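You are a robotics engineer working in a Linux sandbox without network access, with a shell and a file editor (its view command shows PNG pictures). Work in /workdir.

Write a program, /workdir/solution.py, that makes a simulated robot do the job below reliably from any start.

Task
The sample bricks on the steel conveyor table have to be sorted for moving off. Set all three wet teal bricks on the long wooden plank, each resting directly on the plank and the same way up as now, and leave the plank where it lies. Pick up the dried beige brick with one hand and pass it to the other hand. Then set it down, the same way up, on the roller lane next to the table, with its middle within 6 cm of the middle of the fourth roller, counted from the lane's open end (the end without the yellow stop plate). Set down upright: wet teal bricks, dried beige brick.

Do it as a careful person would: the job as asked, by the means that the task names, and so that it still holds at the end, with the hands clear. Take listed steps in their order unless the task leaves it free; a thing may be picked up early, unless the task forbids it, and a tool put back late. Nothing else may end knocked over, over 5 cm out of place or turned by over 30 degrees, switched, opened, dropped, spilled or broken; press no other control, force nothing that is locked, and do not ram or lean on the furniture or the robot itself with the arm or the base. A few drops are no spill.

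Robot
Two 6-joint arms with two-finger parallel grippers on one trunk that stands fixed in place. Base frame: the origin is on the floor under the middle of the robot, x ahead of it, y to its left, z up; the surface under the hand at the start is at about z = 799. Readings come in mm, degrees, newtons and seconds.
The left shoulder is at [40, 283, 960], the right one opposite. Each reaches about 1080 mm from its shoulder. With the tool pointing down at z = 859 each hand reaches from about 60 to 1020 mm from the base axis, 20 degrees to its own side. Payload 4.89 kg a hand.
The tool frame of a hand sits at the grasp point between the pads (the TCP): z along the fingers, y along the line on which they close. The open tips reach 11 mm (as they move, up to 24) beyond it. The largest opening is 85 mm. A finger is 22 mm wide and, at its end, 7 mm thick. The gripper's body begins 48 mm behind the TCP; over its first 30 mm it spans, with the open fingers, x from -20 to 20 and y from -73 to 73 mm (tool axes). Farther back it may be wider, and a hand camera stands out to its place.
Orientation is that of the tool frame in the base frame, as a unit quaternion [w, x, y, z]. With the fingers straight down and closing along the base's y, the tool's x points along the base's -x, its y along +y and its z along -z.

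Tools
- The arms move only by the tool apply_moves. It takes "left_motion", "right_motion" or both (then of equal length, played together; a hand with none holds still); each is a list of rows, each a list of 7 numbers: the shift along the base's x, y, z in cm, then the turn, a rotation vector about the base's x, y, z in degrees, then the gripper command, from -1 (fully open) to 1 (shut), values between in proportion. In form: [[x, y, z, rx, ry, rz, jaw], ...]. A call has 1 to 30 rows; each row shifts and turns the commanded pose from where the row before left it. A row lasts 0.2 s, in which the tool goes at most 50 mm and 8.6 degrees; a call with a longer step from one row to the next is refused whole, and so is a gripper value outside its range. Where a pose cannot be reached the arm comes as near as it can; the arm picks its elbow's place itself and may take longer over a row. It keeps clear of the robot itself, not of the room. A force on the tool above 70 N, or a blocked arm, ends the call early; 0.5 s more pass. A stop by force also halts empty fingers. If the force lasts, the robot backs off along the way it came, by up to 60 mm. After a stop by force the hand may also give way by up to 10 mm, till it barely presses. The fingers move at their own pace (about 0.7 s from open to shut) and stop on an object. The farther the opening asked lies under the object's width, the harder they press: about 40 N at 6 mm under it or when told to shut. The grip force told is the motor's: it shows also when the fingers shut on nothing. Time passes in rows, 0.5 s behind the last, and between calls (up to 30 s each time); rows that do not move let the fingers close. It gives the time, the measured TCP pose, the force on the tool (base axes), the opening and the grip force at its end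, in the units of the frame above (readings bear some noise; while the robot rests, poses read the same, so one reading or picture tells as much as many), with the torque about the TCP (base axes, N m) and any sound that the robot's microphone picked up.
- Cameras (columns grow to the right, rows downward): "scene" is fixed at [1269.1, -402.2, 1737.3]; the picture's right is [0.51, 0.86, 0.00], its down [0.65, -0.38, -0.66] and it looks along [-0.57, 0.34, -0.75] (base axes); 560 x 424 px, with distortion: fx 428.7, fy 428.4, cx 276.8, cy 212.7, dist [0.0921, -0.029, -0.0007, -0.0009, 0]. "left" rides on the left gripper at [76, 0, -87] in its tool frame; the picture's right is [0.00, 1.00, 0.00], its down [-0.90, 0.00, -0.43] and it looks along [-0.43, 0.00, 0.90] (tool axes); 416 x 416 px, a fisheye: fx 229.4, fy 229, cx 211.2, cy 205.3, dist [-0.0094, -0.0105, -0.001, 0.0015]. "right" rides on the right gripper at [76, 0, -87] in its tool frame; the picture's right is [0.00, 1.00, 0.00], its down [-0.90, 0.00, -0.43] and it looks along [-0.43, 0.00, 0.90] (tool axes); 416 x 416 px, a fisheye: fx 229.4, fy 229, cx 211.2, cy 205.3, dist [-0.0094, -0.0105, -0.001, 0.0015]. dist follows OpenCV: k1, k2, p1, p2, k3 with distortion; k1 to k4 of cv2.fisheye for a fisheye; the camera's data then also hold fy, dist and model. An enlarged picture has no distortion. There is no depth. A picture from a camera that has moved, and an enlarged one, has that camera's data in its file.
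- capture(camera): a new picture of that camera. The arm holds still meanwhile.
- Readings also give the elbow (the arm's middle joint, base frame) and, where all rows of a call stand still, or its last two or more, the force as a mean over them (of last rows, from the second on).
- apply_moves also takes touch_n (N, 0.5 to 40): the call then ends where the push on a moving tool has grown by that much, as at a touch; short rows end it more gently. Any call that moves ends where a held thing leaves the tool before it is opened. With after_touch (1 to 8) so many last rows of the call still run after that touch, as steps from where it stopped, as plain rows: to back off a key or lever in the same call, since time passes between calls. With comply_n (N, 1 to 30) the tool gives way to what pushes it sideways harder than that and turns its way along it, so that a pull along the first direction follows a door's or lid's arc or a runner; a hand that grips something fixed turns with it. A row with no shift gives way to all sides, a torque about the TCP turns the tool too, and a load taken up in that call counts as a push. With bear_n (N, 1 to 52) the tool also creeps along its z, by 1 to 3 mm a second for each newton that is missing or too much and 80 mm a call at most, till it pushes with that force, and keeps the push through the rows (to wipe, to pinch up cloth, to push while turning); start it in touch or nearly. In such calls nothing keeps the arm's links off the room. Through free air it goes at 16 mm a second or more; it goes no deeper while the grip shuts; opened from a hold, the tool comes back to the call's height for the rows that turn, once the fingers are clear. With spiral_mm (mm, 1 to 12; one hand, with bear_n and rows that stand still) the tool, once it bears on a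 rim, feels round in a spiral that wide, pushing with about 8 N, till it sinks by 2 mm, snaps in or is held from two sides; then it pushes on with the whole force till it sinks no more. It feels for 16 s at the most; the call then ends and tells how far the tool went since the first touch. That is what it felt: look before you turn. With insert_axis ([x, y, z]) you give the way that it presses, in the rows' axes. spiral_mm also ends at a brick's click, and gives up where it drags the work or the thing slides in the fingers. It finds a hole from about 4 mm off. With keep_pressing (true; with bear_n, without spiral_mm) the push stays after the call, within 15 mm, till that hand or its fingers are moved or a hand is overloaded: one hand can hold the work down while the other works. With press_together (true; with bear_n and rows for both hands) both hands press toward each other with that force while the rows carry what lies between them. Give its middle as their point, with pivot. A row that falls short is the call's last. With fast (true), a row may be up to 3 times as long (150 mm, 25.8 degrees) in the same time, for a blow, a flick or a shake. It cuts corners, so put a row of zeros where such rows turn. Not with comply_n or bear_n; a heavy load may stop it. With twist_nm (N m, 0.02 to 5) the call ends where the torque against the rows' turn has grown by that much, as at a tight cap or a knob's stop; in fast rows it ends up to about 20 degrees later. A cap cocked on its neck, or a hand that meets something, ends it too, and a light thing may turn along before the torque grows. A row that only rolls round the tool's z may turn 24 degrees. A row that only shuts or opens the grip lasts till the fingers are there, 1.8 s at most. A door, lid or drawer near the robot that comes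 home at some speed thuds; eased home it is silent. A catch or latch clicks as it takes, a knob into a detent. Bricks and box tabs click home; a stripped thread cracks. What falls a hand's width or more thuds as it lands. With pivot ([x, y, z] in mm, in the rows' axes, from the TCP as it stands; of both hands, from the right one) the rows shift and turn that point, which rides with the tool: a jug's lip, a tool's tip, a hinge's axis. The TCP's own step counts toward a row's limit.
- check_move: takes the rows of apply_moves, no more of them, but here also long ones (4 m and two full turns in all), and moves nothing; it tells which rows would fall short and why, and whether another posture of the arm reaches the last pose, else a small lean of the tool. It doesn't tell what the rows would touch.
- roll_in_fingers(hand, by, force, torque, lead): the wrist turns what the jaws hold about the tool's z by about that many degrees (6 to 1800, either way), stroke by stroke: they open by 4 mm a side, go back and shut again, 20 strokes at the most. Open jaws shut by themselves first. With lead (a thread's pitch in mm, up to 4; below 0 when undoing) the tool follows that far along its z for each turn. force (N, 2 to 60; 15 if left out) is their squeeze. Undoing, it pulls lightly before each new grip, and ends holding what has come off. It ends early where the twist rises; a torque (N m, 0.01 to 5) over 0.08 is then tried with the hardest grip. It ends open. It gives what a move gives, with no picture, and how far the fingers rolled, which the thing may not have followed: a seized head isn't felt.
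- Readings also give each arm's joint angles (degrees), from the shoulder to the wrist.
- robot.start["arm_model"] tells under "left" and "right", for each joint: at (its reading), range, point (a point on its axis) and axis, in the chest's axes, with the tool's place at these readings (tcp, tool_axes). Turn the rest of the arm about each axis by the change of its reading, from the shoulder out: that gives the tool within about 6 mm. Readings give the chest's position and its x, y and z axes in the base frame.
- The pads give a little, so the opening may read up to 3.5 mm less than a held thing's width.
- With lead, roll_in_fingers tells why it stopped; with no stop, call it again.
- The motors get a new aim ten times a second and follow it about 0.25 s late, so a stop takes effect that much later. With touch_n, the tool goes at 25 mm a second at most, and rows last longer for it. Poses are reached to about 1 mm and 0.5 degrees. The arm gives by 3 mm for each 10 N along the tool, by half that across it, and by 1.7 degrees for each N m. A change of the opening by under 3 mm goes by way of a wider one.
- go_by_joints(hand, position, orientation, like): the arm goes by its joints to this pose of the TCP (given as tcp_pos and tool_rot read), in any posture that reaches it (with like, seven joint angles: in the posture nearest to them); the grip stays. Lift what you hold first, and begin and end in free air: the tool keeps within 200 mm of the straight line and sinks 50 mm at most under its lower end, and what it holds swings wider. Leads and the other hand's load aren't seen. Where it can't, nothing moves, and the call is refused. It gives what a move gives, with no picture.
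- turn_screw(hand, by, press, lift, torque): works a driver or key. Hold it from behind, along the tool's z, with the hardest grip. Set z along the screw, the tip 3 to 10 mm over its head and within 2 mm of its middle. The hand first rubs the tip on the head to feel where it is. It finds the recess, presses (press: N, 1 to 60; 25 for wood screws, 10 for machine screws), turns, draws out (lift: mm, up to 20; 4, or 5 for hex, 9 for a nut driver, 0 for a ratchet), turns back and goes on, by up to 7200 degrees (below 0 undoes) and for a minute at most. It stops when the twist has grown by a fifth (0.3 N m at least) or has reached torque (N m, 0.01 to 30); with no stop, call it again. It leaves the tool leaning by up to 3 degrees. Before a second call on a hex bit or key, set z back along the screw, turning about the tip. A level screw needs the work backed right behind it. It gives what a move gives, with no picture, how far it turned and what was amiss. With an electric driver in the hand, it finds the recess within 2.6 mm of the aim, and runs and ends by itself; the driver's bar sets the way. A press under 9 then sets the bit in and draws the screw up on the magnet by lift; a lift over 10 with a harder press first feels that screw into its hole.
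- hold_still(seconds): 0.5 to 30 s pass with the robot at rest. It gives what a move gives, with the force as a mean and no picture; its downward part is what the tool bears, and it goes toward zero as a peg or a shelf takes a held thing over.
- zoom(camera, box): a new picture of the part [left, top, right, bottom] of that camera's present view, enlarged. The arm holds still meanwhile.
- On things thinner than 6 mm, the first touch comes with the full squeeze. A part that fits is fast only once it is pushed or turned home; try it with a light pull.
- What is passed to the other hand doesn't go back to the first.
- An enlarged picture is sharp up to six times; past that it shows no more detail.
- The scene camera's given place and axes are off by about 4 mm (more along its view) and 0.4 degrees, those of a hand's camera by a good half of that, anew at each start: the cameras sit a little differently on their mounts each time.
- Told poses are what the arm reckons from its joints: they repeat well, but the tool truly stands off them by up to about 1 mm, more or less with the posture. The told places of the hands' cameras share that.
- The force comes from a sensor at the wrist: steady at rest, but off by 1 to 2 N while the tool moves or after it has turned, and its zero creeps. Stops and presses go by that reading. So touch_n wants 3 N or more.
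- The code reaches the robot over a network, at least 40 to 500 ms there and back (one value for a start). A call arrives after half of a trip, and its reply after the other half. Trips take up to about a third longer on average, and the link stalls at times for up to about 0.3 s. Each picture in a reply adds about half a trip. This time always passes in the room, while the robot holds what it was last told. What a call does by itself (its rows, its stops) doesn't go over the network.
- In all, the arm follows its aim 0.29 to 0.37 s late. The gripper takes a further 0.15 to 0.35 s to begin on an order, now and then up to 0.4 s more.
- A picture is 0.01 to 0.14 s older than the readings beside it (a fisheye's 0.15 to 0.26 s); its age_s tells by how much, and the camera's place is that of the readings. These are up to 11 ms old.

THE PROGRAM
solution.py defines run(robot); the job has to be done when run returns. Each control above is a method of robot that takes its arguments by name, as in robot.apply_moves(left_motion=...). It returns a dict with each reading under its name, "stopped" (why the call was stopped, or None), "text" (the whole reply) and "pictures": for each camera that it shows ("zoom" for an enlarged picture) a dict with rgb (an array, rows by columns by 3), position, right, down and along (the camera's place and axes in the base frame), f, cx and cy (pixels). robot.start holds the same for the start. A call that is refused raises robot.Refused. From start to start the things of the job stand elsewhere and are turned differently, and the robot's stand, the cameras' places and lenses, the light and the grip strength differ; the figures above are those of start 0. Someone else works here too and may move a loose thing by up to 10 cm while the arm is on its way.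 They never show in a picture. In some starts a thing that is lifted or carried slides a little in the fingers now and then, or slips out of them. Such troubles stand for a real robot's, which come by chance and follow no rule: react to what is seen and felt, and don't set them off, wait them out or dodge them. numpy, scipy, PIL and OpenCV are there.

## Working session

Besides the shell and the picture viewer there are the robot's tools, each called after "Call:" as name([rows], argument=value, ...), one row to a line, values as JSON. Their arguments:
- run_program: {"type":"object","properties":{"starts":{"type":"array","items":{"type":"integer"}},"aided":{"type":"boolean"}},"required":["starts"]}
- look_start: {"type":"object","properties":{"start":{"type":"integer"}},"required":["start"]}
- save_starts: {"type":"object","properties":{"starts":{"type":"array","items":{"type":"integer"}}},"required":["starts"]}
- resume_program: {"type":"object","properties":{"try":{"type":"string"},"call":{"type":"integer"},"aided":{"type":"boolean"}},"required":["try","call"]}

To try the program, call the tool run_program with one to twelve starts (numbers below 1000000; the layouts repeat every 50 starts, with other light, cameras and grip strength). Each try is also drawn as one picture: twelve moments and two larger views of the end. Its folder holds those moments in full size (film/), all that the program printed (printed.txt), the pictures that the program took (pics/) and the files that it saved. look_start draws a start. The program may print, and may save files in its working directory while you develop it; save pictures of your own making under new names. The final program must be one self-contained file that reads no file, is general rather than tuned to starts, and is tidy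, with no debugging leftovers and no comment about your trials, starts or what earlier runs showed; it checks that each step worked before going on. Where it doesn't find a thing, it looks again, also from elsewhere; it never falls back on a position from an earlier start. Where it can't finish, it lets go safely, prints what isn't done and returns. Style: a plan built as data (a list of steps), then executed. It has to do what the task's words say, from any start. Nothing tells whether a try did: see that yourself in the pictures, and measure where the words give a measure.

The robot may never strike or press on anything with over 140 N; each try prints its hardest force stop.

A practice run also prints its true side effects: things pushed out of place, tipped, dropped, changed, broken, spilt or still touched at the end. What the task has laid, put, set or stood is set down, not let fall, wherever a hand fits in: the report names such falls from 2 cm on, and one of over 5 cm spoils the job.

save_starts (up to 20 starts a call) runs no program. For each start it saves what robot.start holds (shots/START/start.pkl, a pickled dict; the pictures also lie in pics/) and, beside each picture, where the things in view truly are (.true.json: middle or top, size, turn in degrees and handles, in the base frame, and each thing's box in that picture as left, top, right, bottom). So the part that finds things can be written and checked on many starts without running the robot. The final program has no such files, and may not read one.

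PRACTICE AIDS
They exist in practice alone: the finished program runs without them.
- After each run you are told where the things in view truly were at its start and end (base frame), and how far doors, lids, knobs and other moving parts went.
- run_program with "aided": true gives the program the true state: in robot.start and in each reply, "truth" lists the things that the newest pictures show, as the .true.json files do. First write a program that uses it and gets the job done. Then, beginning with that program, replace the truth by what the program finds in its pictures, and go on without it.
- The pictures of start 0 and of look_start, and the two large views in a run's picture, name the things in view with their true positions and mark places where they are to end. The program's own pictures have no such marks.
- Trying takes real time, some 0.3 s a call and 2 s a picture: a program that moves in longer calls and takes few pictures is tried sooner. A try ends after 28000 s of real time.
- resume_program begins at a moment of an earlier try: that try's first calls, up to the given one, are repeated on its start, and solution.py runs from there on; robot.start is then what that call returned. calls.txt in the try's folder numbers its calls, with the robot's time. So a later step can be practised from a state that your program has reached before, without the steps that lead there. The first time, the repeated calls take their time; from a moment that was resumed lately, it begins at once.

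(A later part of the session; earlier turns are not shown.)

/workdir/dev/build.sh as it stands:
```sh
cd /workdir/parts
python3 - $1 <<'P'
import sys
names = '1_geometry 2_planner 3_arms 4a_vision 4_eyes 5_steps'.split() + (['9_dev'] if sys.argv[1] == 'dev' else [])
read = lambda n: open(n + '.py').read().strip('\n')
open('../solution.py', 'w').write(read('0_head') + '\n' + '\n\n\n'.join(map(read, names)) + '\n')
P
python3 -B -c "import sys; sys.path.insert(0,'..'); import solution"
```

```bash
cd /workdir; cat parts/3_arms.py parts/4a_vision.py
```

```text
# ---------------------------------------------------------------- arms

class Arms:
    """Moves the hands through poses and keeps their newest readings."""

    GIVE = np.array([0.15, 0.15, 0.3])

    def __init__(self, robot):
        self.robot = robot
        self.readings = dict(robot.start)
        self.jaw = dict.fromkeys(SIDE, OPEN)

    def pose(self, hand):
        w, x, y, z = self.readings[f"{hand}_tool_rot"]
        angles = (Rotation.from_quat([x, y, z, w]) * FINGERS_DOWN.inv()).as_euler("ZYX", degrees=True)
        return np.r_[self.readings[f"{hand}_tcp_pos"], angles]

    def force(self, hand):
        return np.array(self.readings[f"{hand}_wrist_force"])

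    def load(self, hand):
        return -self.force(hand)[2]

    def width(self, hand):
        return self.readings[f"{hand}_grip_width"]

    def squeeze(self, hand):
        return self.readings[f"{hand}_grasp_force"]

    def holds(self, hand):
        return self.jaw[hand] == SHUT and self.width(hand) > WEB - 6

    def send(self, rows, **options):
        motions = {f"{hand}_motion": np.c_[steps, np.full(len(steps), self.jaw[hand])].tolist()
                   for hand, steps in rows.items()}
        self.readings.update(self.robot.apply_moves(**motions, **options))
        return self.readings["stopped"]

    def move(self, paths, speed=40.0, **options):
        """Takes hands through their poses at so many mm a row, starting and stopping softly."""
        paths = {hand: np.vstack([self.pose(hand), path]) for hand, path in paths.items()}
        steps = [np.diff(path, axis=0) for path in paths.values()]
        lengths = np.max([np.maximum(np.linalg.norm(s[:, :3], axis=1), 5.5 * np.linalg.norm(s[:, 3:], axis=1))
                          for s in steps], 0)
        marks = np.r_[0, np.cumsum(lengths + 1e-6)]
        calls = math.ceil(marks[-1] / speed / 27)
        count = math.ceil(marks[-1] / speed / calls) + 2
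        pace = np.minimum(3, np.minimum(np.arange(count) + 1, count - np.arange(count)))
        for call in range(calls):
            progress = (call + np.r_[0, np.cumsum(pace)] / pace.sum()) * marks[-1] / calls
            rows = {}
            for hand, path in paths.items():
                poses = columns(*(np.interp(progress, marks, column) for column in path.T))
                turns = turn(poses[1:]) * turn(poses[:-1]).inv()
                rows[hand] = np.c_[np.diff(poses[:, :3], axis=0) / 10, turns.as_rotvec(degrees=True)]
            stopped = self.send(rows, **options)
            if stopped:
                self.readings.update(self.robot.hold_still(seconds=0.5))
                raise Trouble(stopped)
        if any(math.dist(self.pose(hand)[:3], path[-1, :3]) > 25 for hand, path in paths.items()):
            raise Trouble("the arm falls short")

    def set_jaw(self, hand, value):
        self.jaw[hand] = value
        self.send({hand: np.zeros((2, 6))})

    def open_around(self, hand, width):
        self.set_jaw(hand, max(OPEN, SHUT - 2 * (width + FINGER_PLAY) / WIDEST))

    def relax(self, hand, rounds=5):
        """Gives way to the force on a hand until what it holds rests on something else."""
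        for _ in range(rounds):
            force = self.force(hand)
            if np.all(np.abs(force) < [6, 6, 4]):
                break
            with suppress(Trouble):
                self.move({hand: [self.pose(hand) + np.r_[force * self.GIVE, 0, 0, 0]]}, speed=3)

    def release(self, hand):
        """Loosens the fingers and draws them off along their own line; a little higher, as an unloaded arm sinks."""
        if self.jaw[hand] == SHUT:
            self.open_around(hand, self.width(hand))
        pose = self.pose(hand)
        for goal in (lifted(backed(pose, 42), 4), lifted(backed(pose, 52), 20)):
            for _ in range(3):
                with suppress(Trouble):
                    self.move({hand: [goal]}, speed=12)
                    break
        self.jaw[hand] = OPEN

    def travel(self, goals):
        """Takes empty hands to their goals, above everything on the table."""
        paths = {}
        for hand, goal in goals.items():
            above = [lifted(end, max(0, CLEAR_HEIGHT - end[2])) for end in (self.pose(hand), goal)]
            paths[hand] = [drawn_in(hand, pose) for pose in (*above, np.asarray(goal, float))]
        self.move(paths)


# ---------------------------------------------------------------- seeing

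CAMERAS = ("scene", "left", "right")
MOUNT_PLAY = ([3, 3, 5, 5, 5, 5], [2, 2, 2, 3, 3, 3], [2, 2, 2, 3, 3, 3])
CELL = 4.0
GRID = columns(*np.meshgrid(np.arange(200, 1200, CELL), np.arange(-720, 1160, CELL), indexing="ij"), 0)


def sample(image, uv):
    uv = uv.astype(np.float32)
    return cv2.remap(image, uv[..., 0], uv[..., 1], cv2.INTER_LINEAR, borderMode=cv2.BORDER_REPLICATE)


class View:
    """A picture with its camera. A mount is that camera's shift (mm) and turn (mrad) from its told place."""

    def __init__(self, camera, picture, hand_pose=None):
        self.camera, self.index, self.lens, self.hand_pose = camera, CAMERAS.index(camera), picture, hand_pose
        self.eye = np.array(picture["position"], float)
        self.axes = np.array([picture[axis] for axis in ("right", "down", "along")], float)
        self.colour = cv2.GaussianBlur(np.log(picture["rgb"].astype(np.float32) + 12), (0, 0), 0.7)

    def project(self, points, mounts):
        mount = mounts[self.index]
        a, b, c = mount[3:] / 1000
        local = ((points - self.eye) @ self.axes.T - mount[:3]) @ np.array([[1, -c, b], [c, 1, -a], [-b, a, 1]])
        x, y, z = np.moveaxis(local, -1, 0)
        k = self.lens.get("dist", [0] * 5)
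        if self.lens.get("model") == "fisheye":
            r = np.hypot(x, y) + 1e-9
            angle = np.arctan2(r, z)
            scale = angle * np.polyval([*k[3::-1], 1], angle ** 2) / r
            u, v = x * scale, y * scale
        else:
            x, y = np.clip([x / np.maximum(z, 1), y / np.maximum(z, 1)], -1.1, 1.1)
            r2 = x * x + y * y
            scale = np.polyval([k[4], k[1], k[0], 1], r2)
            u = x * scale + 2 * k[2] * x * y + k[3] * (r2 + 2 * x * x)
            v = y * scale + 2 * k[3] * x * y + k[2] * (r2 + 2 * y * y)
        return columns(self.lens["cx"] + self.lens["f"] * u, self.lens["cy"] + self.lens.get("fy", self.lens["f"]) * v)

    def sees(self, points, uv, boxes=()):
        """Which points are in the picture, and behind neither the camera's own fingers nor a box."""
        seen = np.all((uv > 3) & (uv < np.array(self.colour.shape[1::-1]) - 4), -1)
        if self.hand_pose is not None:
            seen &= np.hypot(uv[..., 0] - self.lens["cx"], uv[..., 1] - self.lens["cy"]) < 0.98 * self.lens["f"]
            tool = (turn(self.hand_pose) * FINGERS_DOWN).as_matrix()
            eye, rays = (self.eye - self.hand_pose[:3]) @ tool, (points - self.eye) @ tool
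            share = (eye[0] - 12) / np.maximum(-rays[..., 0], 1e-6)
            _, y, z = np.moveaxis(eye + share[..., None] * rays, -1, 0)
            seen &= (share > 1) | ((z > -44) & (np.abs(y) < np.minimum(27, z + 66))) | (z > 22)
        for box in boxes:
            seen &= ~box.hides(self.eye, points)
        return seen

    def plan(self, height, mounts, boxes=()):
        """The picture laid out on the grid at a height, and where it shows that level."""
        points = GRID + [0, 0, height]
        uv = self.project(points, mounts)
        return sample(self.colour, uv), self.sees(points, uv, boxes)


def outline_guesses(views, mounts, size, height, count, boxes=(), bonus=None, allowed=None):
    """Boxes on the table, at the places where a rectangle at that height best follows the pictures' edges."""
    total, weight = 0, 0.4
    for view in views:
        image, seen = view.plan(height, mounts, boxes)
        dx, dy = (cv2.Sobel(image, -1, *order, scale=1 / 8) for order in ((0, 1), (1, 0)))
        tensor = np.dstack([(dx * dx - dy * dy).sum(-1), 2 * (dx * dy).sum(-1), (dx * dx + dy * dy).sum(-1)])
        tensor = cv2.GaussianBlur(tensor, (0, 0), 1.0)
        total = total + seen[..., None] * tensor[..., :2] / (tensor[..., 2:] + 0.02 ** 2)
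        weight = weight + seen[..., None]
    grain = cv2.GaussianBlur((total / weight).astype(np.float32), (0, 0), 0.8)
    along, across = np.round(size[:2] / CELL / 2).astype(int)
    span = int(np.hypot(*grain.shape[:2]))
    found = []
    for yaw in np.arange(-90, 90, 3.0) if size[0] > size[1] else np.arange(-24, 24.1, 1.0):
        spin = cv2.getRotationMatrix2D((grain.shape[1] / 2, grain.shape[0] / 2), -yaw, 1)
        spin[:, 2] += span / 2 - np.array(grain.shape[1::-1]) / 2
        facing = cv2.warpAffine((grain @ unit(2 * yaw)).astype(np.float32), spin, (span, span))
        ends, sides = cv2.blur(facing, (2 * across - 1, 1)), cv2.blur(-facing, (1, 2 * along - 1))
        ends, sides = np.sqrt(np.maximum(ends, 0) + 0.02), np.sqrt(np.maximum(sides, 0) + 0.02)
        score = sum(0.2 * np.roll(ends, sign * along, 0) + 0.3 * np.roll(sides, sign * across, 1) for sign in (1, -1))
        if bonus is not None:
            score += cv2.blur(cv2.warpAffine(bonus, spin, (span, span)), (2 * across - 1, 2 * along - 1))
        rows, cols = np.nonzero((score == cv2.dilate(score, np.ones((9, 9)))) & (score > 0.35))
        cells = columns(cols, rows, 1) @ cv2.invertAffineTransform(spin).T
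        found.append(np.c_[score[rows, cols], GRID[0, 0, :2] + CELL * cells[:, ::-1], np.full(len(rows), yaw)])
    found = np.vstack(found)
    if allowed is not None:
        found = found[allowed(columns(*found[:, 1:].T, *size[:2]))]
    guesses = []
    while len(found) and len(guesses) < count:
        best = found[np.argmax(found[:, 0]), 1:]
        guesses.append(Box.standing(size, best[:2], best[2]))
        found = found[(np.abs(found[:, 1:3] - best[:2]).max(1) > 16) | (np.abs(wrap(found[:, 3] - best[2], 90)) > 12)]
    return guesses


def teal(views, mounts, points):
    """How much like a wet brick the points look (0 to 1), taking the steel table as neutral."""
    total, count = 0, 0.3
    for view in views:
        steel = GRID[60:180:5, 150:380:5] + [0, 0, TABLE]
        uv = view.project(steel, mounts)
        colours = sample(view.colour, uv)[view.sees(steel, uv)]
        if len(colours) > 40:
            neutral = np.median(colours[colours[:, 1] >= np.median(colours[:, 1])], 0)
            uv = view.project(points, mounts)
            red, green, _ = np.moveaxis(sample(view.colour, uv) - neutral, -1, 0)
            seen = view.sees(points, uv)
            total, count = total + seen * np.clip((green - red - 0.03) / 0.05, 0, 1) * (green < -0.1), count + seen
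    return np.float32(total / count)


def edge_pieces(box, eye):
    """Short runs of points, in the box's own axes, along those of its edges that face eye; and their weights."""
    out = (eye - box.middle) @ box.axes.T
    shown = np.sign(out) * (np.abs(out) - box.size / 2 > 0)
    pieces, weights = [], []
    for axis, signs in itertools.product(range(3), itertools.product((-1, 1), repeat=2)):
        others = [n for n in range(3) if n != axis]
        if box.size[axis] < 30 or not np.any(shown[others] == signs):
            continue
        count = int(np.clip(box.size[axis] / 28, 3, 16))
        points = np.zeros((count, 5, 3))
        points[..., others] = signs * box.size[others] / 2
        points[..., axis] = np.linspace(-0.47, 0.47, count * 5).reshape(count, 5) * box.size[axis]
        pieces.append(points)
        weights += [(6.0 if axis < 2 and signs[1] > 0 else 2.0) / count] * count
    return np.concatenate(pieces), np.array(weights)


Edges = namedtuple("Edges", "points normals targets weights strength miss")


def find_edges(view, mounts, box, reach, boxes):
    """Looks across each visible piece of a box's edges, up to reach mm away, for the edge in the picture."""
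    local, weights = edge_pieces(box, view.eye)
    points = box.middle + local @ box.axes
    uv = view.project(points, mounts)
    seen = view.sees(points, uv, boxes).all(1) & (np.linalg.norm(uv[:, -1] - uv[:, 0], axis=-1) > 2)
    if not seen.any():
        return None
    local, weights, points, uv = local[seen], weights[seen], points[seen], uv[seen]
    normals = np.gradient(uv, axis=1)[..., ::-1] * [1, -1]
    normals /= np.linalg.norm(normals, axis=-1, keepdims=True)
    pixels_per_mm = view.lens["f"] / np.linalg.norm(points[:, 2] - view.eye, axis=-1)
    step = np.maximum(reach * pixels_per_mm / 8, 0.4)
    offsets = np.arange(-10, 11) * step[:, None]
    probes = uv[:, :, None] + normals[:, :, None] * offsets[:, None, :, None]
    profile = sample(view.colour, probes.reshape(len(uv), -1, 2)).reshape(len(uv), 5, -1, 3).mean(1)
    contrast = np.linalg.norm(profile[:, 2:] - profile[:, :-2], axis=-1) / np.minimum(step, 1.5)[:, None]
    peaks = (contrast[:, 1:-1] >= contrast[:, 2:]) & (contrast[:, 1:-1] >= contrast[:, :-2])
    rating = peaks * contrast[:, 1:-1] / (contrast[:, 1:-1] + 0.08) * np.exp(-np.arange(-8, 9) ** 2 / 100)
    rows, best = np.arange(len(uv)), rating.argmax(1) + 1
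    before, peak, after = (contrast[rows, best + n] for n in (-1, 0, 1))
    shift = (best - 9 + np.clip((after - before) / (4 * peak - 2 * before - 2 * after + 1e-9), -0.5, 0.5)) * step
    strength = peaks.any(1) * peak ** 2 / (peak ** 2 + 0.05 ** 2)
    noise = np.hypot(0.7, 0.25 * pixels_per_mm)
    targets = ((uv[:, 2] * normals[:, 2]).sum(-1) + shift) / noise
    return Edges(local[:, 2], normals[:, 2] / noise[:, None], targets, weights, strength, shift / noise)


class Fitter:
    """Fits boxes to pictures by their edges, and learns meanwhile how the cameras truly sit."""

    def __init__(self):
        self.mounts = np.zeros((3, 6))
        self.certainty = np.diag(1 / np.ravel(MOUNT_PLAY) ** 2)

    def fit(self, views, shapes, guesses, boxes=(), reaches=(12, 8, 5, 3, 3), learn=False):
        """Each shape makes a box of three numbers. Returns the boxes, and how well the pictures bear them out."""
        values = np.r_[self.mounts.ravel(), np.ravel(guesses)]

        def unpack(values, n):
            return values[:18].reshape(3, 6), shapes[n](values[18 + 3 * n:21 + 3 * n])

        def misses(view, edges, mounts, box):
            return (view.project(box.middle + edges.points @ box.axes, mounts) * edges.normals).sum(-1) - edges.targets

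        def measure(reach):
            fitted = [unpack(values, n)[1] for n in range(len(shapes))]
            for view, (n, box) in itertools.product(views, enumerate(fitted)):
                edges = find_edges(view, unpack(values, n)[0], box, reach, [*boxes, *fitted[:n], *fitted[n + 1:]])
                if edges is not None:
                    yield view, n, edges

        prior = np.diag(np.r_[np.zeros(18), np.full(len(values) - 18, 1e-3)])
        prior[:18, :18] = self.certainty
        for reach in reaches:
            slopes, errors, weights = [np.zeros((0, len(values)))], [[]], [[]]
            for view, n, edges in measure(reach):
                slope = np.zeros((len(edges.miss), len(values)))
                for column in [*range(6 * view.index, 6 * view.index + 6), *range(18 + 3 * n, 21 + 3 * n)]:
                    nudged = values + 0.01 * (np.arange(len(values)) == column)
                    slope[:, column] = (misses(view, edges, *unpack(nudged, n)) + edges.miss) / 0.01
                slopes.append(slope)
                errors.append(edges.miss)
                weights.append(edges.weights * edges.strength)
            slopes, errors, weights = map(np.concatenate, (slopes, errors, weights))
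            pull = np.r_[self.certainty @ (self.mounts.ravel() - values[:18]), np.zeros(len(values) - 18)]
            change = np.zeros(len(values))
            for tolerance in (reach / 2, reach / 4, 1):
                trusted = slopes.T * weights / (1 + ((errors - slopes @ change) / max(tolerance, 1)) ** 2)
                normal = trusted @ slopes + prior
                change = np.linalg.solve(normal, trusted @ errors + pull)
            values = values + change
        agreed, looked = np.zeros(len(shapes)), np.full(len(shapes), 4.0)
        for _, n, edges in measure(3):
            agreed[n] += edges.weights @ (edges.strength * np.exp(-edges.miss ** 2 / 3))
            looked[n] += edges.weights.sum()
        if learn:
            self.mounts, self.certainty = values[:18].reshape(3, 6), np.linalg.inv(np.linalg.inv(normal)[:18, :18])
        return [unpack(values, n)[1] for n in range(len(shapes))], agreed / looked


def resting(box, plank=None):
    """The shape of a box that rests the way this one does, at any place and heading."""
    def shape(values):
        moved = box._replace(x=values[0], y=values[1], yaw=values[2])
        return leaning(moved, plank) if box.tilt else moved
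    return shape


def placing(box):
    return box.x, box.y, box.yaw


def find_fourth_roller(view, mounts):
    """The rollers show as a row of bright ridges; they are counted from the end without the yellow plate."""
    image, seen = view.plan(TABLE - ROLLER_RADIUS, mounts)
    pitch, length = round(ROLLER_PITCH / CELL), round(ROLLER_LENGTH / CELL) | 1
    grey = image.mean(-1)
    flanks = np.maximum(np.roll(grey, pitch // 2, 0), np.roll(grey, -(pitch // 2), 0))
    ridge = cv2.blur((np.clip(grey - flanks, -0.15, 0.15) * seen).astype(np.float32), (length, 1))
    comb = sum(np.roll(ridge, -pitch * n, 0) for n in range(6)) / 6
    row, column = np.unravel_index(comb.argmax(), comb.shape)
    if comb[row, column] < 0.09:
        return None
    ends = []
    for step in (-pitch, pitch):
        end = row
        while 0 <= end + step < len(ridge) and ridge[end + step, column] > 0.35 * comb[row, column]:
            end += step
        beyond = np.clip(end + step * np.arange(1, 5), 0, len(ridge) - 1)
        red, green, blue = image[beyond, column - 12:column + 13].mean(1).T
        ends.append((np.max(((red + green) / 2 - blue) * seen[beyond, column]), seen[beyond[0], column], end, step))
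    (plain, in_sight, first, outward), (yellow, *_) = sorted(ends)
    return GRID[first - 3 * outward, column, :2] if in_sight and yellow > plain + 0.4 else None
```

```bash
cd /workdir; cat parts/4_eyes.py parts/9_dev.py
```

```text
Scene = namedtuple("Scene", "wet dry plank roller lane")

# Where the hands look from: the usual round, and further rounds for when something is not found.
LOOKOUTS = (
    ({"left": [660, 110, 1250, -80, 0, 0], "right": [560, -350, 1200, 0, 0, 0]},
     {"left": [640, 380, 1250, 0, -12, 0]},
     {"left": [660, 640, 1250, 80, 0, 0], "right": [380, -450, 1200, 0, 0, 0]}),
    ({"left": [620, 780, 1200, -20, -8, 0], "right": [620, -300, 1250, 0, -8, 0]},
     {"left": [700, 330, 1220, 70, 0, 0], "right": [500, -400, 1250, 0, -8, 0]},
     {"left": [560, 450, 1230, -30, -15, 0]}),
)


class Eyes:
    """Finds the things of the job, and checks on them while the hands work."""

    def __init__(self, robot, arms):
        self.robot, self.arms = robot, arms
        self.fitter = Fitter()
        self.scene = Scene([], None, None, None, None)

    def look(self, *cameras):
        return [View(camera, self.robot.capture(camera=camera)["pictures"][camera],
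                     self.arms.pose(camera) if camera in SIDE else None) for camera in cameras]

    def survey(self):
        views = []
        for lookouts in LOOKOUTS:
            for goals in lookouts:
                self.arms.travel(goals)
                views += self.look(*goals)
            views += self.look("scene")
            missing = self.make_out(views)
            if not missing:
                return self.scene
        raise Trouble(f"cannot find {missing}")

    def rated(self, views, guesses, boxes, plank=None):
        """The boxes that the guesses lead to and that stand clear of the others, each with its rating, best first."""
        fits = [self.fitter.fit(views, [resting(guess, plank)], [placing(guess)], boxes) for guess in guesses]
        return sorted(((rating, box) for (box,), (rating,) in fits if not any(map(box.meets, boxes))),
                      key=lambda fit: -fit[0])

    def find_wet(self, views, guesses, plank):
        wet, guesses = [], [way for guess in guesses for way in postures(guess, plank)]
        for rating, box in self.rated(views, guesses, [], plank):
            top = box.middle + columns(*np.meshgrid([-0.4, 0, 0.4], [-0.3, 0, 0.3]), 0.5) * WET @ box.axes
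            if rating > 0.45 and teal(views, self.fitter.mounts, top).mean() > 0.4 and not any(map(box.meets, wet)):
                wet.append(box)
        return wet[:3]

    def find_one(self, views, size, least, last, boxes, allowed=None):
        """The best box of that size. One that stands where it was last seen has to show less clearly."""
        guesses = outline_guesses(views, self.fitter.mounts, size, TABLE + size[2], 8, boxes, allowed=allowed)
        fits = self.rated(views, guesses, boxes)
        fits += [(rating + 0.12 * (math.dist(box.xy, last.xy) < 8), box)
                 for rating, box in self.rated(views, [last] if last else [], boxes)]
        rating, box = max(fits, key=lambda fit: fit[0], default=(0, None))
        return box if rating > least else None

    def make_out(self, views):
        """Finds all things in the views and keeps them as the scene; or names one that is missing."""
        last, mounts = self.scene, self.fitter.mounts
        rollers = [last.roller] + [find_fourth_roller(view, mounts) for view in views if view.camera == "right"]
        roller = next((place for place in rollers if place is not None), None)
        if roller is None:
            return "the lane's fourth roller"
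        lane = Box.standing(LANE, roller + [LANE[0] / 2 - 3.5 * ROLLER_PITCH, 0], 0)
        guesses = [Box.standing(WET, brick.xy, brick.yaw) for brick in last.wet]
        for level in (TABLE + WET[2], TABLE + PLANK[2] + WET[2]):
            bonus = teal(views, mounts, GRID + [0, 0, level]) / 2
            guesses += outline_guesses(views, mounts, WET, level, 7, bonus=bonus)
        wet = self.find_wet(views, guesses, last.plank)
        dry = self.find_one(views, DRY, 0.68, last.dry, wet)
        if dry is None:
            return "the dried brick standing upright"
        plank = self.find_one(views, PLANK, 0.5, last.plank, [*wet, dry], lambda spot: gap(spot, lane.footprint) > -60)
        if plank is None:
            return "the plank"
        if last.plank is None or np.linalg.norm(plank.xy - last.plank.xy) > 10:
            wet = self.find_wet(views, guesses, plank)
        if len(wet) < 3:
            return "three wet bricks standing upright"
        shapes = [resting(box, plank) for box in (*wet, dry)]
        (*wet, dry), _ = self.fitter.fit(views, shapes, [placing(box) for box in (*wet, dry)], learn=True)
        (plank,), _ = self.fitter.fit(views, [resting(plank)], [placing(plank)], [*wet, dry], reaches=(5, 3, 3))
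        self.scene = Scene(wet, dry, plank, roller, lane)
        return None

    def others(self, box):
        """The bricks of the scene apart from this one."""
        return sorted([*self.scene.wet, self.scene.dry], key=lambda brick: np.linalg.norm(brick.xy - box.xy))[1:]

    def confirm(self, hand, box, boxes):
        """The box as the cameras show it, unless they show it clearly better at some other place."""
        views, plank = self.look(hand, "scene"), self.scene.plank
        guesses = outline_guesses(views, self.fitter.mounts, box.size, box.top, 3, boxes,
                                  allowed=lambda spot: np.linalg.norm(spot[:, :2] - box.xy, axis=1) < 130)
        (here,), (rating,) = self.fitter.fit(views, [resting(box, plank)], [placing(box)], boxes)
        here = here.facing(box.yaw)
        guesses = [resting(box, plank)(placing(guess.facing(box.yaw))) for guess in guesses]
        better = [there for elsewhere, there in self.rated(views, guesses, boxes, plank) if elsewhere > rating + 0.06]
        for seen in (here, *better[:1]):
            if rating < 0.25 or np.linalg.norm(seen.xy - box.xy) > 16 or abs(wrap(seen.yaw - box.yaw, 90)) > 4:
                raise Trouble("something has been moved")
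        return here

    def check_brick(self, hand, brick):
        return self.confirm(hand, brick, self.others(brick))

    def check_plank(self, hand, bricks):
        self.confirm(hand, self.scene.plank, bricks)

    def check_grip(self, hand, size, grip, *cameras):
        """How a held brick now lies in the fingers. The larger a change, the more clearly it has to show."""
        pose, views = self.arms.pose(hand), self.look(hand, "scene", *cameras)
        boxes = self.scene.wet if size is DRY else []

        def shape(values):
            return grip._make(values).felt(self.arms.width(hand)).held(size, pose)

        def fit(guess, reaches=()):
            (brick,), (rating,) = self.fitter.fit(views, [shape], [guess], boxes, reaches)
            return rating, grip.of(brick, pose)

        guesses = [max(map(fit, grip.slips(shape(grip), slid)))[1] for slid in range(0, 33, 3)]
        fits = [fit(grip, (3, 2, 2))] + [fit(guess, (4, 3, 2, 2)) for guess in guesses]
        rating, seen = max(fits, key=lambda found: found[0] - 0.006 * math.dist(found[1], grip))
        return seen if rating > 0.4 else grip.felt(self.arms.width(hand))


# ---- development hooks
import pickle, sys
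np.set_printoptions(precision=1, suppress=True, linewidth=220)
LOG = []; JOINTS = []
FORCE_HOOK = False
TRACE = None
_print = print
def trace(*a): _print(*a, file=TRACE, flush=True)
def print(*a): trace('!!', *a); _print(*[str(x)[:130] for x in a])
def _look(self, *cameras):
    out = []; tag = sys._getframe(1).f_code.co_name
    for cam in cameras:
        rep = self.robot.capture(camera=cam); arms = self.arms
        LOG.append(dict(tag=tag, cam=cam, pic=rep['pictures'][cam], truth=rep.get('truth'), pose={h: arms.pose(h) for h in SIDE}, t=arms.readings['time_s'], width={h: arms.width(h) for h in SIDE}))
        out.append(View(cam, rep['pictures'][cam], arms.pose(cam) if cam in SIDE else None))
    return out
Eyes.look = _look
def _near(xy, n=8):
    tr = [t for e in LOG[:-n-1:-1] for t in e['truth'] or [] if 'brick' in t['name'] or 'plank' in t['name']]
    return min(tr, key=lambda t: np.linalg.norm(np.array(t['centre'][:2]) - xy) // 25) if tr else None
def _fmt(b):
    t = _near(b.xy)
    return f"{b.middle} y{b.yaw:.0f}" + (f" t{b.tilt:.0f}" if b.tilt else '') + (f" e{np.linalg.norm(b.middle - t['centre']):.0f}" if t else '')
_make_out = Eyes.make_out
def make_out(self, views):
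    m = _make_out(self, views); s = self.scene
    trace(f"{self.arms.readings['time_s']:.0f} survey", 'MISSING ' + m if m else ' | '.join(map(_fmt, [*s.wet, s.dry, s.plank])) + f' r4 {s.roller}', 'F0', *[self.arms.force(h).round().astype(int) for h in SIDE])
    return m
Eyes.make_out = make_out
_check_grip = Eyes.check_grip
def check_grip(self, hand, size, grip, *c):
    g = _check_grip(self, hand, size, grip, *c); p = self.arms.pose(hand); t = _near(g.held(size, p).xy, 2); txt = ''
    if t and isinstance(g, Hook):
        B = g.held(size, p); txt = f"err {B.middle - t['centre']} yaw {wrap(B.yaw - t['yaw'], 90):.1f} roll {B.roll:.1f}/{t['tilt']}"
    elif t:
        T = Box(size, *t['centre'], p[3], t['tilt'] * (1 if size is WET else -1)); a, _, z = T.axes @ (p[:3] - T.rear); txt = f"true {np.array([a, z, -p[4] - T.tilt])}"
    trace('   grip', hand, np.array(g), 'KEPT' if g is grip else '', txt)
    return g
Eyes.check_grip = check_grip
_plan_hauls = plan_hauls
def plan_hauls(*a):
    P = _plan_hauls(*a)
    trace('   plan', [f"c{p.cost:.0f} y{p.brick.y:.0f} {p.brick.yaw:.0f}>{p.place:.0f} n{len(p.legs)} up{sum(len(l) for l in p.legs if l[0, 3] > 13 and l[-1, 3] > 13)} s{p.grip.lean}" for p in P])
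    return P
_send = Arms.send
def send(self, rows, **options):
    out = _send(self, rows, **options); l = self.readings
    f = sys._getframe(1)
    while f.f_code.co_name in ('move', 'set_jaw', 'open_around', 'travel', '<lambda>', 'persist'): f = f.f_back
    for h in rows:
        if self.jaw[h] != OPEN or out:
            p = self.pose(h); txt = ''
            tr = [t for t in l.get('truth') or [] if 'brick' in t['name']]
            if tr:
                t = min(tr, key=lambda t: np.linalg.norm(t['centre'] - p[:3]))
                txt = f"| {np.array(t['centre'], int)} y{t['yaw']:.0f} t{t['tilt']} in {turn(p).inv().apply(t['centre'] - p[:3]).round().astype(int)}"
            trace(f"{l['time_s']:.0f} {f.f_code.co_name[:8]} {h[0]}", p.round().astype(int), 'F', self.force(h).round().astype(int), 'w', l[h + '_grip_width'], 'g', round(l[h + '_grasp_force']), txt, ('STOP ' + out[:110]) if out else '')
        JOINTS.append((l['time_s'], h, l[h + '_joint angles'], self.pose(h)))
    return out
Arms.send = send
_init = Job.__init__
def init(self, robot):
    _init(self, robot); self.weak = FORCE_HOOK
Job.__init__ = init
_run = run
def run(robot):
    global TRACE
    TRACE = open('trace.txt', 'w')
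    try: _run(robot)
    finally: TRACE.close(); pickle.dump(dict(start=robot.start, log=LOG, joints=JOINTS), open('log.pkl', 'wb'))
```

```bash
cd /workdir; cat parts/5_steps.py
```

```text
# ---------------------------------------------------------------- the job
# The dried brick is pinched from above beside its middle, so that there is room for both hands.
# The fingers point at its middle, and it is carried tilted so that it hangs straight below them.
# Fingers too weak for that carry it by its middle hole instead, each hand from its own side.

HANG = Grip(along=100.0, height=94.0, lean=27.0)
HOOKS = {"left": Hook(across=25.0, yaw=0.0, roll=-90.0), "right": Hook(across=-26.0, yaw=0.0, roll=90.0)}
OFFER_ROLL, CARRY_ROLL = -12.0, -25.0
HOOK_ROOM = 10.0  # a hooked brick is set this far off the lane's middle, for the hand to draw off inside the rail
WEAK_SQUEEZE = 27.0
CARRY_GAP = 22.0
LEAST_DEPTH = 11.0
PARKED = [520, 450, 1250, 0, 0, 0]
# An arm gives under load: a hand aims higher as it takes weight on, and lower as it sheds it.
LIFT_SAG = 6.0
SWING_SAG = {"left": -3.0, "right": 5.0}


def hanging(xy, yaw, lowest, tilt, roll=0.0):
    """The dried brick with its front end lowered by tilt."""
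    brick = Box(DRY, *xy, 0, yaw, -tilt, roll)
    return brick._replace(z=lowest - brick.bottom)


class Job:
    """What is known of the job's state, and the steps that take it further."""

    def __init__(self, robot):
        self.arms = Arms(robot)
        self.eyes = Eyes(robot, self.arms)
        self.scene = None
        self.known_table = np.zeros((0, 2))
        self.grips = {}
        self.squeeze, self.pinches = np.inf, 0
        self.weak = self.passed = self.set_down = False

    @property
    def propped(self):
        """The wet bricks that lie on the plank's edge, ready to be pushed on."""
        plank, found = self.scene.plank, []
        for brick in (brick.facing(plank.yaw) for brick in self.scene.wet):
            rear, others = brick.rear[:2], self.eyes.others(brick)
            if (brick.top > TABLE + WET[2] + 5 and OVERHANG + 25 < lip_distance(plank, rear) < WET[0] - 12
                    and abs(brick.yaw - plank.yaw) < 10 and room_to_push(plank, rear, brick.yaw, others) > 5
                    and fingers_fit(brick, REAR, others)):
                found.append(brick)
        return found

    @property
    def loaded(self):
        return [brick for brick in self.scene.wet
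                if brick.bottom > TABLE + PLANK[2] / 2 and not any(map(brick.meets, self.propped))]

    @property
    def delivered(self):
        return self.set_down and np.linalg.norm(self.scene.dry.xy - self.scene.roller) < 40

    @property
    def carrier(self):
        """The left hand picks the dried brick up; once it has been passed on, only the right one does."""
        return "right" if self.passed else "left"

    @property
    def aisle(self):
        """Up to this x the dried brick's middle can go, turned any way, past the plank and the bricks on it."""
        return min(box.corners[:, 0].min() for box in (*self.scene.wet, self.scene.plank)) - 165

    def look_over(self):
        """Finds all things anew. The table is known to reach as far as they have been seen to stand on it."""
        scene = self.scene = self.eyes.survey()
        corners = np.vstack([box.corners[:, :2] for box in (*scene.wet, scene.plank)])
        beside_lane = scene.lane.corners[:, 0].min(), scene.plank.y
        points = np.vstack([self.known_table, corners, scene.dry.corners[:, :2].clip([-np.inf, corners[:, 1].min()]),
                            beside_lane])
        self.known_table = np.array([points.min(0), points.max(0)])
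        if not self.passed:
            self.weak |= self.pinches >= (2 if self.squeeze < WEAK_SQUEEZE else 4)

    # -- holding

    def take_hold(self, hand, brick, grip):
        """Closes a hand on a resting brick, looking at it twice on the way. Returns the brick as last seen."""
        self.arms.travel({hand: backed(grip.on(brick), 130)})
        brick = self.eyes.check_brick(hand, brick)
        self.arms.move({hand: [backed(grip.on(brick), 55)]})
        brick = self.eyes.check_brick(hand, brick)
        self.close_on(hand, brick, grip)
        return brick

    def close_on(self, hand, brick, grip):
        self.arms.open_around(hand, grip.width(brick.size))
        self.arms.move({hand: [backed(grip.on(brick), 40), grip.on(brick)]}, speed=5, touch_n=7)
        self.arms.set_jaw(hand, SHUT)
        if abs(self.arms.width(hand) - grip.width(brick.size)) > 7:
            raise Trouble("the fingers did not close on the brick")
        self.grips[hand], self.squeeze = grip, self.arms.squeeze(hand)

    def require_load(self, hand, least):
        if not self.arms.holds(hand) or self.arms.load(hand) < least:
            raise Trouble("the brick no longer hangs in the hand")

    def check_grip(self, hand, size, least_depth, *cameras):
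        """Looks at a hold. The right hand keeps a hooked brick in any case: its wrist cannot go low over the table."""
        grip = self.grips[hand] = self.eyes.check_grip(hand, size, self.grips[hand], *cameras)
        if grip.depth(size) < least_depth and not (hand == "right" and isinstance(grip, Hook)):
            raise Trouble("the brick has slid to the finger tips and needs a new grip")
        return grip

    def persist(self, hand, size, motion):
        """Makes a motion with a held brick. A slide in the fingers stops it; it goes on with the grip as it is then."""
        for _ in range(5):
            with suppress(Trouble):
                return motion(self.grips[hand])
            self.require_load(hand, 0)
            self.check_grip(hand, size, -np.inf)
        raise Trouble("the hand keeps being stopped")

    def put_down(self, hand):
        self.arms.relax(hand, rounds=25)
        self.arms.release(hand)
        self.grips.pop(hand, None)

    def let_go(self):
        """Draws empty hands off first, then sets down what is still held."""
        arms = self.arms
        holders = sorted(filter(arms.holds, SIDE), key=arms.load)
        for hand in [hand for hand in SIDE if hand not in holders] + holders:
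            with suppress(Trouble):
                if hand in holders[-1:]:
                    self.level(hand)
                    self.put_down(hand)
                elif arms.jaw[hand] != OPEN or arms.pose(hand)[2] < CLEAR_HEIGHT + 100:
                    arms.release(hand)
        self.grips.clear()

    def level(self, hand):
        """Turns a hand that holds a brick from the side level, and with it the brick upright."""
        grip = self.grips.get(hand)
        if isinstance(grip, Hook):
            with suppress(Trouble):
                self.arms.move({hand: [grip.on(self.held(hand)._replace(roll=-grip.slack))]}, speed=8)

    # -- the wet bricks

    def prop_wet_brick(self):
        """Drags one more wet brick up to the plank, and sets its front end down on the plank's edge."""
        scene, arms, hand = self.scene, self.arms, "left"
        waiting = [brick for brick in scene.wet if brick.bottom < TABLE + PLANK[2] / 2]
        plan = plan_hauls(waiting, self.loaded, scene.plank, [scene.dry, scene.lane], self.known_table + [[-3], [0]])
        if not plan:
            raise Trouble("no way leads to a free place on the plank")
        grip, legs = plan[0].grip, plan[0].legs
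        brick = self.take_hold(hand, plan[0].brick, grip)
        shift = brick.rear[:2] - legs[0][0, :2]
        for leg in legs:
            if leg[0, 3] >= RAISED:
                self.require_load(hand, 8)
                grip = self.check_grip(hand, WET, -np.inf if leg is legs[-1] else LEAST_DEPTH)
            elif leg[-1, 3] >= RAISED:
                self.eyes.check_plank(hand, [*self.eyes.others(brick), grip.held(WET, arms.pose(hand))])
            poses = grip.pose(leg[:, :2] + shift, leg[:, 2], leg[:, 3])
            arms.move({hand: lifted(poses, LIFT_SAG if leg is legs[0] else 0)}, speed=14 if len(leg) > 5 else 7)
        self.put_down(hand)

    def push_wet_brick(self):
        """Lifts a propped brick's rear end level with the plank, and pushes the brick onto it."""
        arms, hand = self.arms, "left"
        brick = self.take_hold(hand, self.propped[0], REAR)
        rear, end = brick.rear[:2], pushed_on(self.scene.plank, brick.rear[:2], brick.yaw)
        arms.move({hand: [REAR.pose(rear, end.yaw, 0, end.bottom + LIFT_SAG)]}, speed=5)
        for place in np.linspace(rear, end.rear[:2], 3)[1:]:
            grip = self.check_grip(hand, WET, 5)
            arms.move({hand: [grip.pose(place, end.yaw, 0, end.bottom)]}, speed=10)
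        self.put_down(hand)

    # -- the dried brick

    def held(self, hand):
        return self.grips[hand].held(DRY, self.arms.pose(hand))

    def carry(self, hand, xy, yaw, lowest, roll=0.0, least_depth=-np.inf, speed=12):
        """Takes the hanging brick to a place, and looks at the grip after each leg of the way."""
        brick = self.held(hand)
        legs = math.ceil(np.linalg.norm(np.r_[xy - brick.xy, 4 * (yaw - brick.yaw), 1]) / 320)
        for *place, heading in np.linspace(placing(brick), [*xy, yaw], legs + 1)[1:]:
            self.persist(hand, DRY, lambda grip: self.arms.move(
                {hand: [grip.on(hanging(place, heading, lowest, grip.lean, roll - grip.slack))]}, speed))
            self.require_load(hand, 16)
            self.check_grip(hand, DRY, least_depth)

    def carry_to_aisle(self):
        brick = self.held("left")
        self.carry("left", (min(brick.x, self.aisle), brick.y), brick.yaw, TABLE + CARRY_GAP, least_depth=3)

    def offered(self):
        """The brick in the left hand, and the hold that the right hand is to take on it."""
        brick, grip = self.held("left"), self.grips["left"]
        if isinstance(grip, Hook):
            return brick, HOOKS["right"]._replace(roll=HOOKS["right"].roll + grip.slack)
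        return brick.facing(90), HANG

    def join_in(self):
        """Closes the right hand on the brick that the left one holds."""
        brick, grip = self.offered()
        self.arms.travel({"right": backed(grip.on(brick), 130)})
        self.arms.move({"right": [backed(grip.on(brick), 55)]})
        self.require_load("left", 16)
        self.check_grip("left", DRY, -3, "right")
        self.close_on("right", *self.offered())

    def leave_to_right(self):
        """The left hand gives up the weight, lets go and draws off."""
        arms = self.arms
        arms.relax("left")
        self.require_load("right", 14)
        arms.open_around("left", arms.width("left"))
        del self.grips["left"]
        self.require_load("right", 16)
        self.passed = True
        pose = arms.pose("left")
        for goal, speed in ((lifted(backed(pose, 55), 3), 10), (lifted(backed(pose, 130), 30), 25), (PARKED, 40)):
            self.persist("right", DRY, lambda _: arms.move({"left": [goal]}, speed))
        arms.jaw["left"] = OPEN
        self.check_grip("right", DRY, 0)

    def set_on_lane(self, goal, roll):
        """Takes the brick along the aisle and over the lane's rail, sets its low edge down and tips it upright."""
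        def over_goal(*lean):
            corner = DRY * [0.5, 0.5, -0.5]
            return goal + (corner - corner @ hanging(goal, 0, 0, *lean).axes)[:2]

        brick, lane = self.held("right"), self.scene.lane
        self.carry("right", (brick.x, min(brick.y, lane.y + 340)), 0, RAIL_TOP, roll, 0)
        self.carry("right", (brick.x, min(brick.y, lane.y + 250)), 0, RAIL_TOP + CARRY_GAP, roll, 4)
        self.carry("right", over_goal(self.grips["right"].lean, roll), 0, RAIL_TOP + CARRY_GAP, roll)
        self.carry("right", over_goal(self.grips["right"].lean, roll), 0, TABLE + 12, roll, speed=4)
        grip = self.grips["right"]
        leans = np.linspace([grip.lean, roll - grip.slack], 0, 7)
        self.arms.move({"right": [grip.on(hanging(over_goal(*lean), 0, TABLE + 1, *lean)) for lean in leans]}, speed=6)
        self.put_down("right")
        self.set_down = True

    # -- the dried brick, pinched from above

    def pinch_dried_brick(self):
        hand, wanted = self.carrier, 0 if self.passed else -90
        options = []
        for yaw in (wrap(self.scene.dry.yaw), wrap(self.scene.dry.yaw + 180)):
            brick = self.scene.dry.facing(yaw)
            poses = HANG.on(brick), backed(HANG.on(brick), 130), HANG.on(hanging(brick.xy, yaw, RAIL_TOP, HANG.lean))
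            if spare_reach(hand, poses).min() > SPARE_REACH:
                camera = strip(brick.xy, yaw, -170, 0, 80)
                crowded = min(gap(camera, other.footprint) for other in self.scene.wet) < 10
                options.append((crowded, abs(yaw - wanted), yaw))
        self.set_down, self.pinches = False, self.pinches + 1
        if not options:
            raise Trouble("the dried brick is out of reach")
        brick = self.take_hold(hand, self.scene.dry.facing(min(options)[2]), HANG)
        rise = [HANG.on(hanging(brick.xy, brick.yaw, TABLE + LIFT_SAG, t)) for t in np.linspace(0, HANG.lean, 7)]
        self.arms.move({hand: rise}, speed=6)
        self.carry(hand, brick.xy, brick.yaw, TABLE + CARRY_GAP, least_depth=0, speed=3)

    def swing_over(self, brick):
        """Both hands turn the brick about its middle, till it hangs straight below the right one."""
        angles = np.linspace(0, -self.arms.pose("right")[4], 13)
        swings = Rotation.from_rotvec(angles[:, None] * brick.axes[1], degrees=True)
        paths = {}
        for hand in SIDE:
            pose = self.arms.pose(hand)
            places = brick.middle + swings.apply(pose[:3] - brick.middle)
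            places[:, 2] += SWING_SAG[hand] * angles / (2 * HANG.lean)
            paths[hand] = np.c_[places, (swings * turn(pose)).as_euler("ZYX", degrees=True)]
        self.arms.move(paths, speed=14)

    def pass_pinched_brick(self):
        """The hands meet low over the free front of the table, hold the brick together, and swing it over."""
        self.carry_to_aisle()
        self.carry("left", (min(self.aisle, 560), self.scene.lane.y + 400), -90, RAIL_TOP, least_depth=3)
        self.join_in()
        brick = self.held("right")
        self.persist("right", DRY, lambda _: self.swing_over(brick))
        self.leave_to_right()

    def set_pinched_brick(self):
        self.set_on_lane(self.scene.roller, 0)

    # -- the dried brick, hooked by its middle hole

    def can_hook(self):
        """Whether a level hand can get at the brick's side."""
        hand, brick = self.carrier, self.scene.dry.facing(0)
        pose, room = HOOKS[hand].on(brick), strip(brick.xy, brick.yaw + 90 * SIDE[hand], 0, 450, 200)
        return (abs(brick.yaw) < 30 and spare_reach(hand, [pose, backed(pose, 130)]).min() > SPARE_REACH
                and all(gap(room, box.footprint) > 0 for box in (*self.scene.wet, self.scene.plank)))

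    def turn_dried_brick(self):
        """Slides the brick round on the table, bearing a part of its weight."""
        hand, grip = self.carrier, Grip(DRY[0] / 2, DRY[2] - GRIP_DEPTH, 0)
        brick = self.take_hold(hand, self.scene.dry.facing(0), grip)
        clear = brick._replace(x=min(brick.x, self.aisle + 20, 560))
        y, yaw = (self.scene.lane.y + 270, 15) if self.passed else (np.clip(brick.y, 380, 600), 0)
        way = brick, clear, clear._replace(y=y, yaw=yaw)
        self.arms.move({hand: [lifted(grip.on(box), LIFT_SAG) for box in way]}, speed=10)
        self.put_down(hand)

    def hook_dried_brick(self):
        self.set_down = False
        brick = self.take_hold(self.carrier, self.scene.dry.facing(0), HOOKS[self.carrier])
        self.carry(self.carrier, brick.xy, brick.yaw, TABLE + CARRY_GAP, least_depth=0, speed=3)

    def pass_hooked_brick(self):
        """The brick is offered leaning toward the right hand, which keeps that arm's wrist off the table."""
        self.carry_to_aisle()
        self.carry("left", (min(self.aisle, 520), 250), 0, TABLE + 45, OFFER_ROLL, least_depth=2)
        self.join_in()
        self.leave_to_right()

    def set_hooked_brick(self):
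        """On the way the brick leans, so that it hangs below the fingers and the wrist is clear of its dead point."""
        self.set_on_lane(self.scene.roller + [0, HOOK_ROOM], CARRY_ROLL)


Step = namedtuple("Step", "what action is_done")

WET_STEPS = [
    Step("prop the first wet brick on the plank", Job.prop_wet_brick, lambda job: len(job.loaded + job.propped) >= 1),
    Step("push the first wet brick onto the plank", Job.push_wet_brick, lambda job: len(job.loaded) >= 1),
    Step("prop the second wet brick on the plank", Job.prop_wet_brick, lambda job: len(job.loaded + job.propped) >= 2),
    Step("push the second wet brick onto the plank", Job.push_wet_brick, lambda job: len(job.loaded) >= 2),
    Step("prop the third wet brick on the plank", Job.prop_wet_brick, lambda job: len(job.loaded + job.propped) >= 3),
    Step("push the third wet brick onto the plank", Job.push_wet_brick, lambda job: len(job.loaded) >= 3),
]
PLAN = WET_STEPS + [
    Step("pick up the dried brick", Job.pinch_dried_brick, lambda job: job.grips or job.delivered),
    Step("pass the dried brick to the other hand", Job.pass_pinched_brick, lambda job: job.passed),
    Step("set the dried brick on the fourth roller", Job.set_pinched_brick, lambda job: job.delivered),
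]
PLAN_FOR_WEAK_FINGERS = WET_STEPS + [
    Step("turn the dried brick", Job.turn_dried_brick, lambda job: job.grips or job.delivered or job.can_hook()),
    Step("pick up the dried brick", Job.hook_dried_brick, lambda job: job.grips or job.delivered),
    Step("pass the dried brick to the other hand", Job.pass_hooked_brick, lambda job: job.passed),
    Step("set the dried brick on the fourth roller", Job.set_hooked_brick, lambda job: job.delivered),
]
MOST_TURNS, MOST_SETBACKS = 50, 9


def run(robot):
    job, to_do, setbacks = Job(robot), PLAN, Counter()
    for _ in range(MOST_TURNS):
        try:
            if not job.grips:
                job.look_over()
            to_do = [step for step in (PLAN_FOR_WEAK_FINGERS if job.weak else PLAN) if not step.is_done(job)]
            if not to_do:
                return
            to_do[0].action(job)
        except (Trouble, robot.Refused) as trouble:
            print(f"While trying to {to_do[0].what}: {trouble}")
            job.let_go()
            setbacks[to_do[0]] += 1
            if setbacks[to_do[0]] == MOST_SETBACKS:
                break
    job.let_go()
    print("Not done:", "; ".join(step.what for step in to_do))
```

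```bash
cd /workdir; sh dev/build.sh dev; grep -n '^FORCE_HOOK' solution.py; ls runs | tail -20
```

```text
1332:FORCE_HOOK = False
027_start76
027_start77
027_start78
028_start75
029_start102
029_start105
029_start107
029_start108
029_start109
029_start110
029_start111
029_start123
029_start50
029_start52
029_start72
029_start79
030_start105
031_start105
032_start105
032_start127
```

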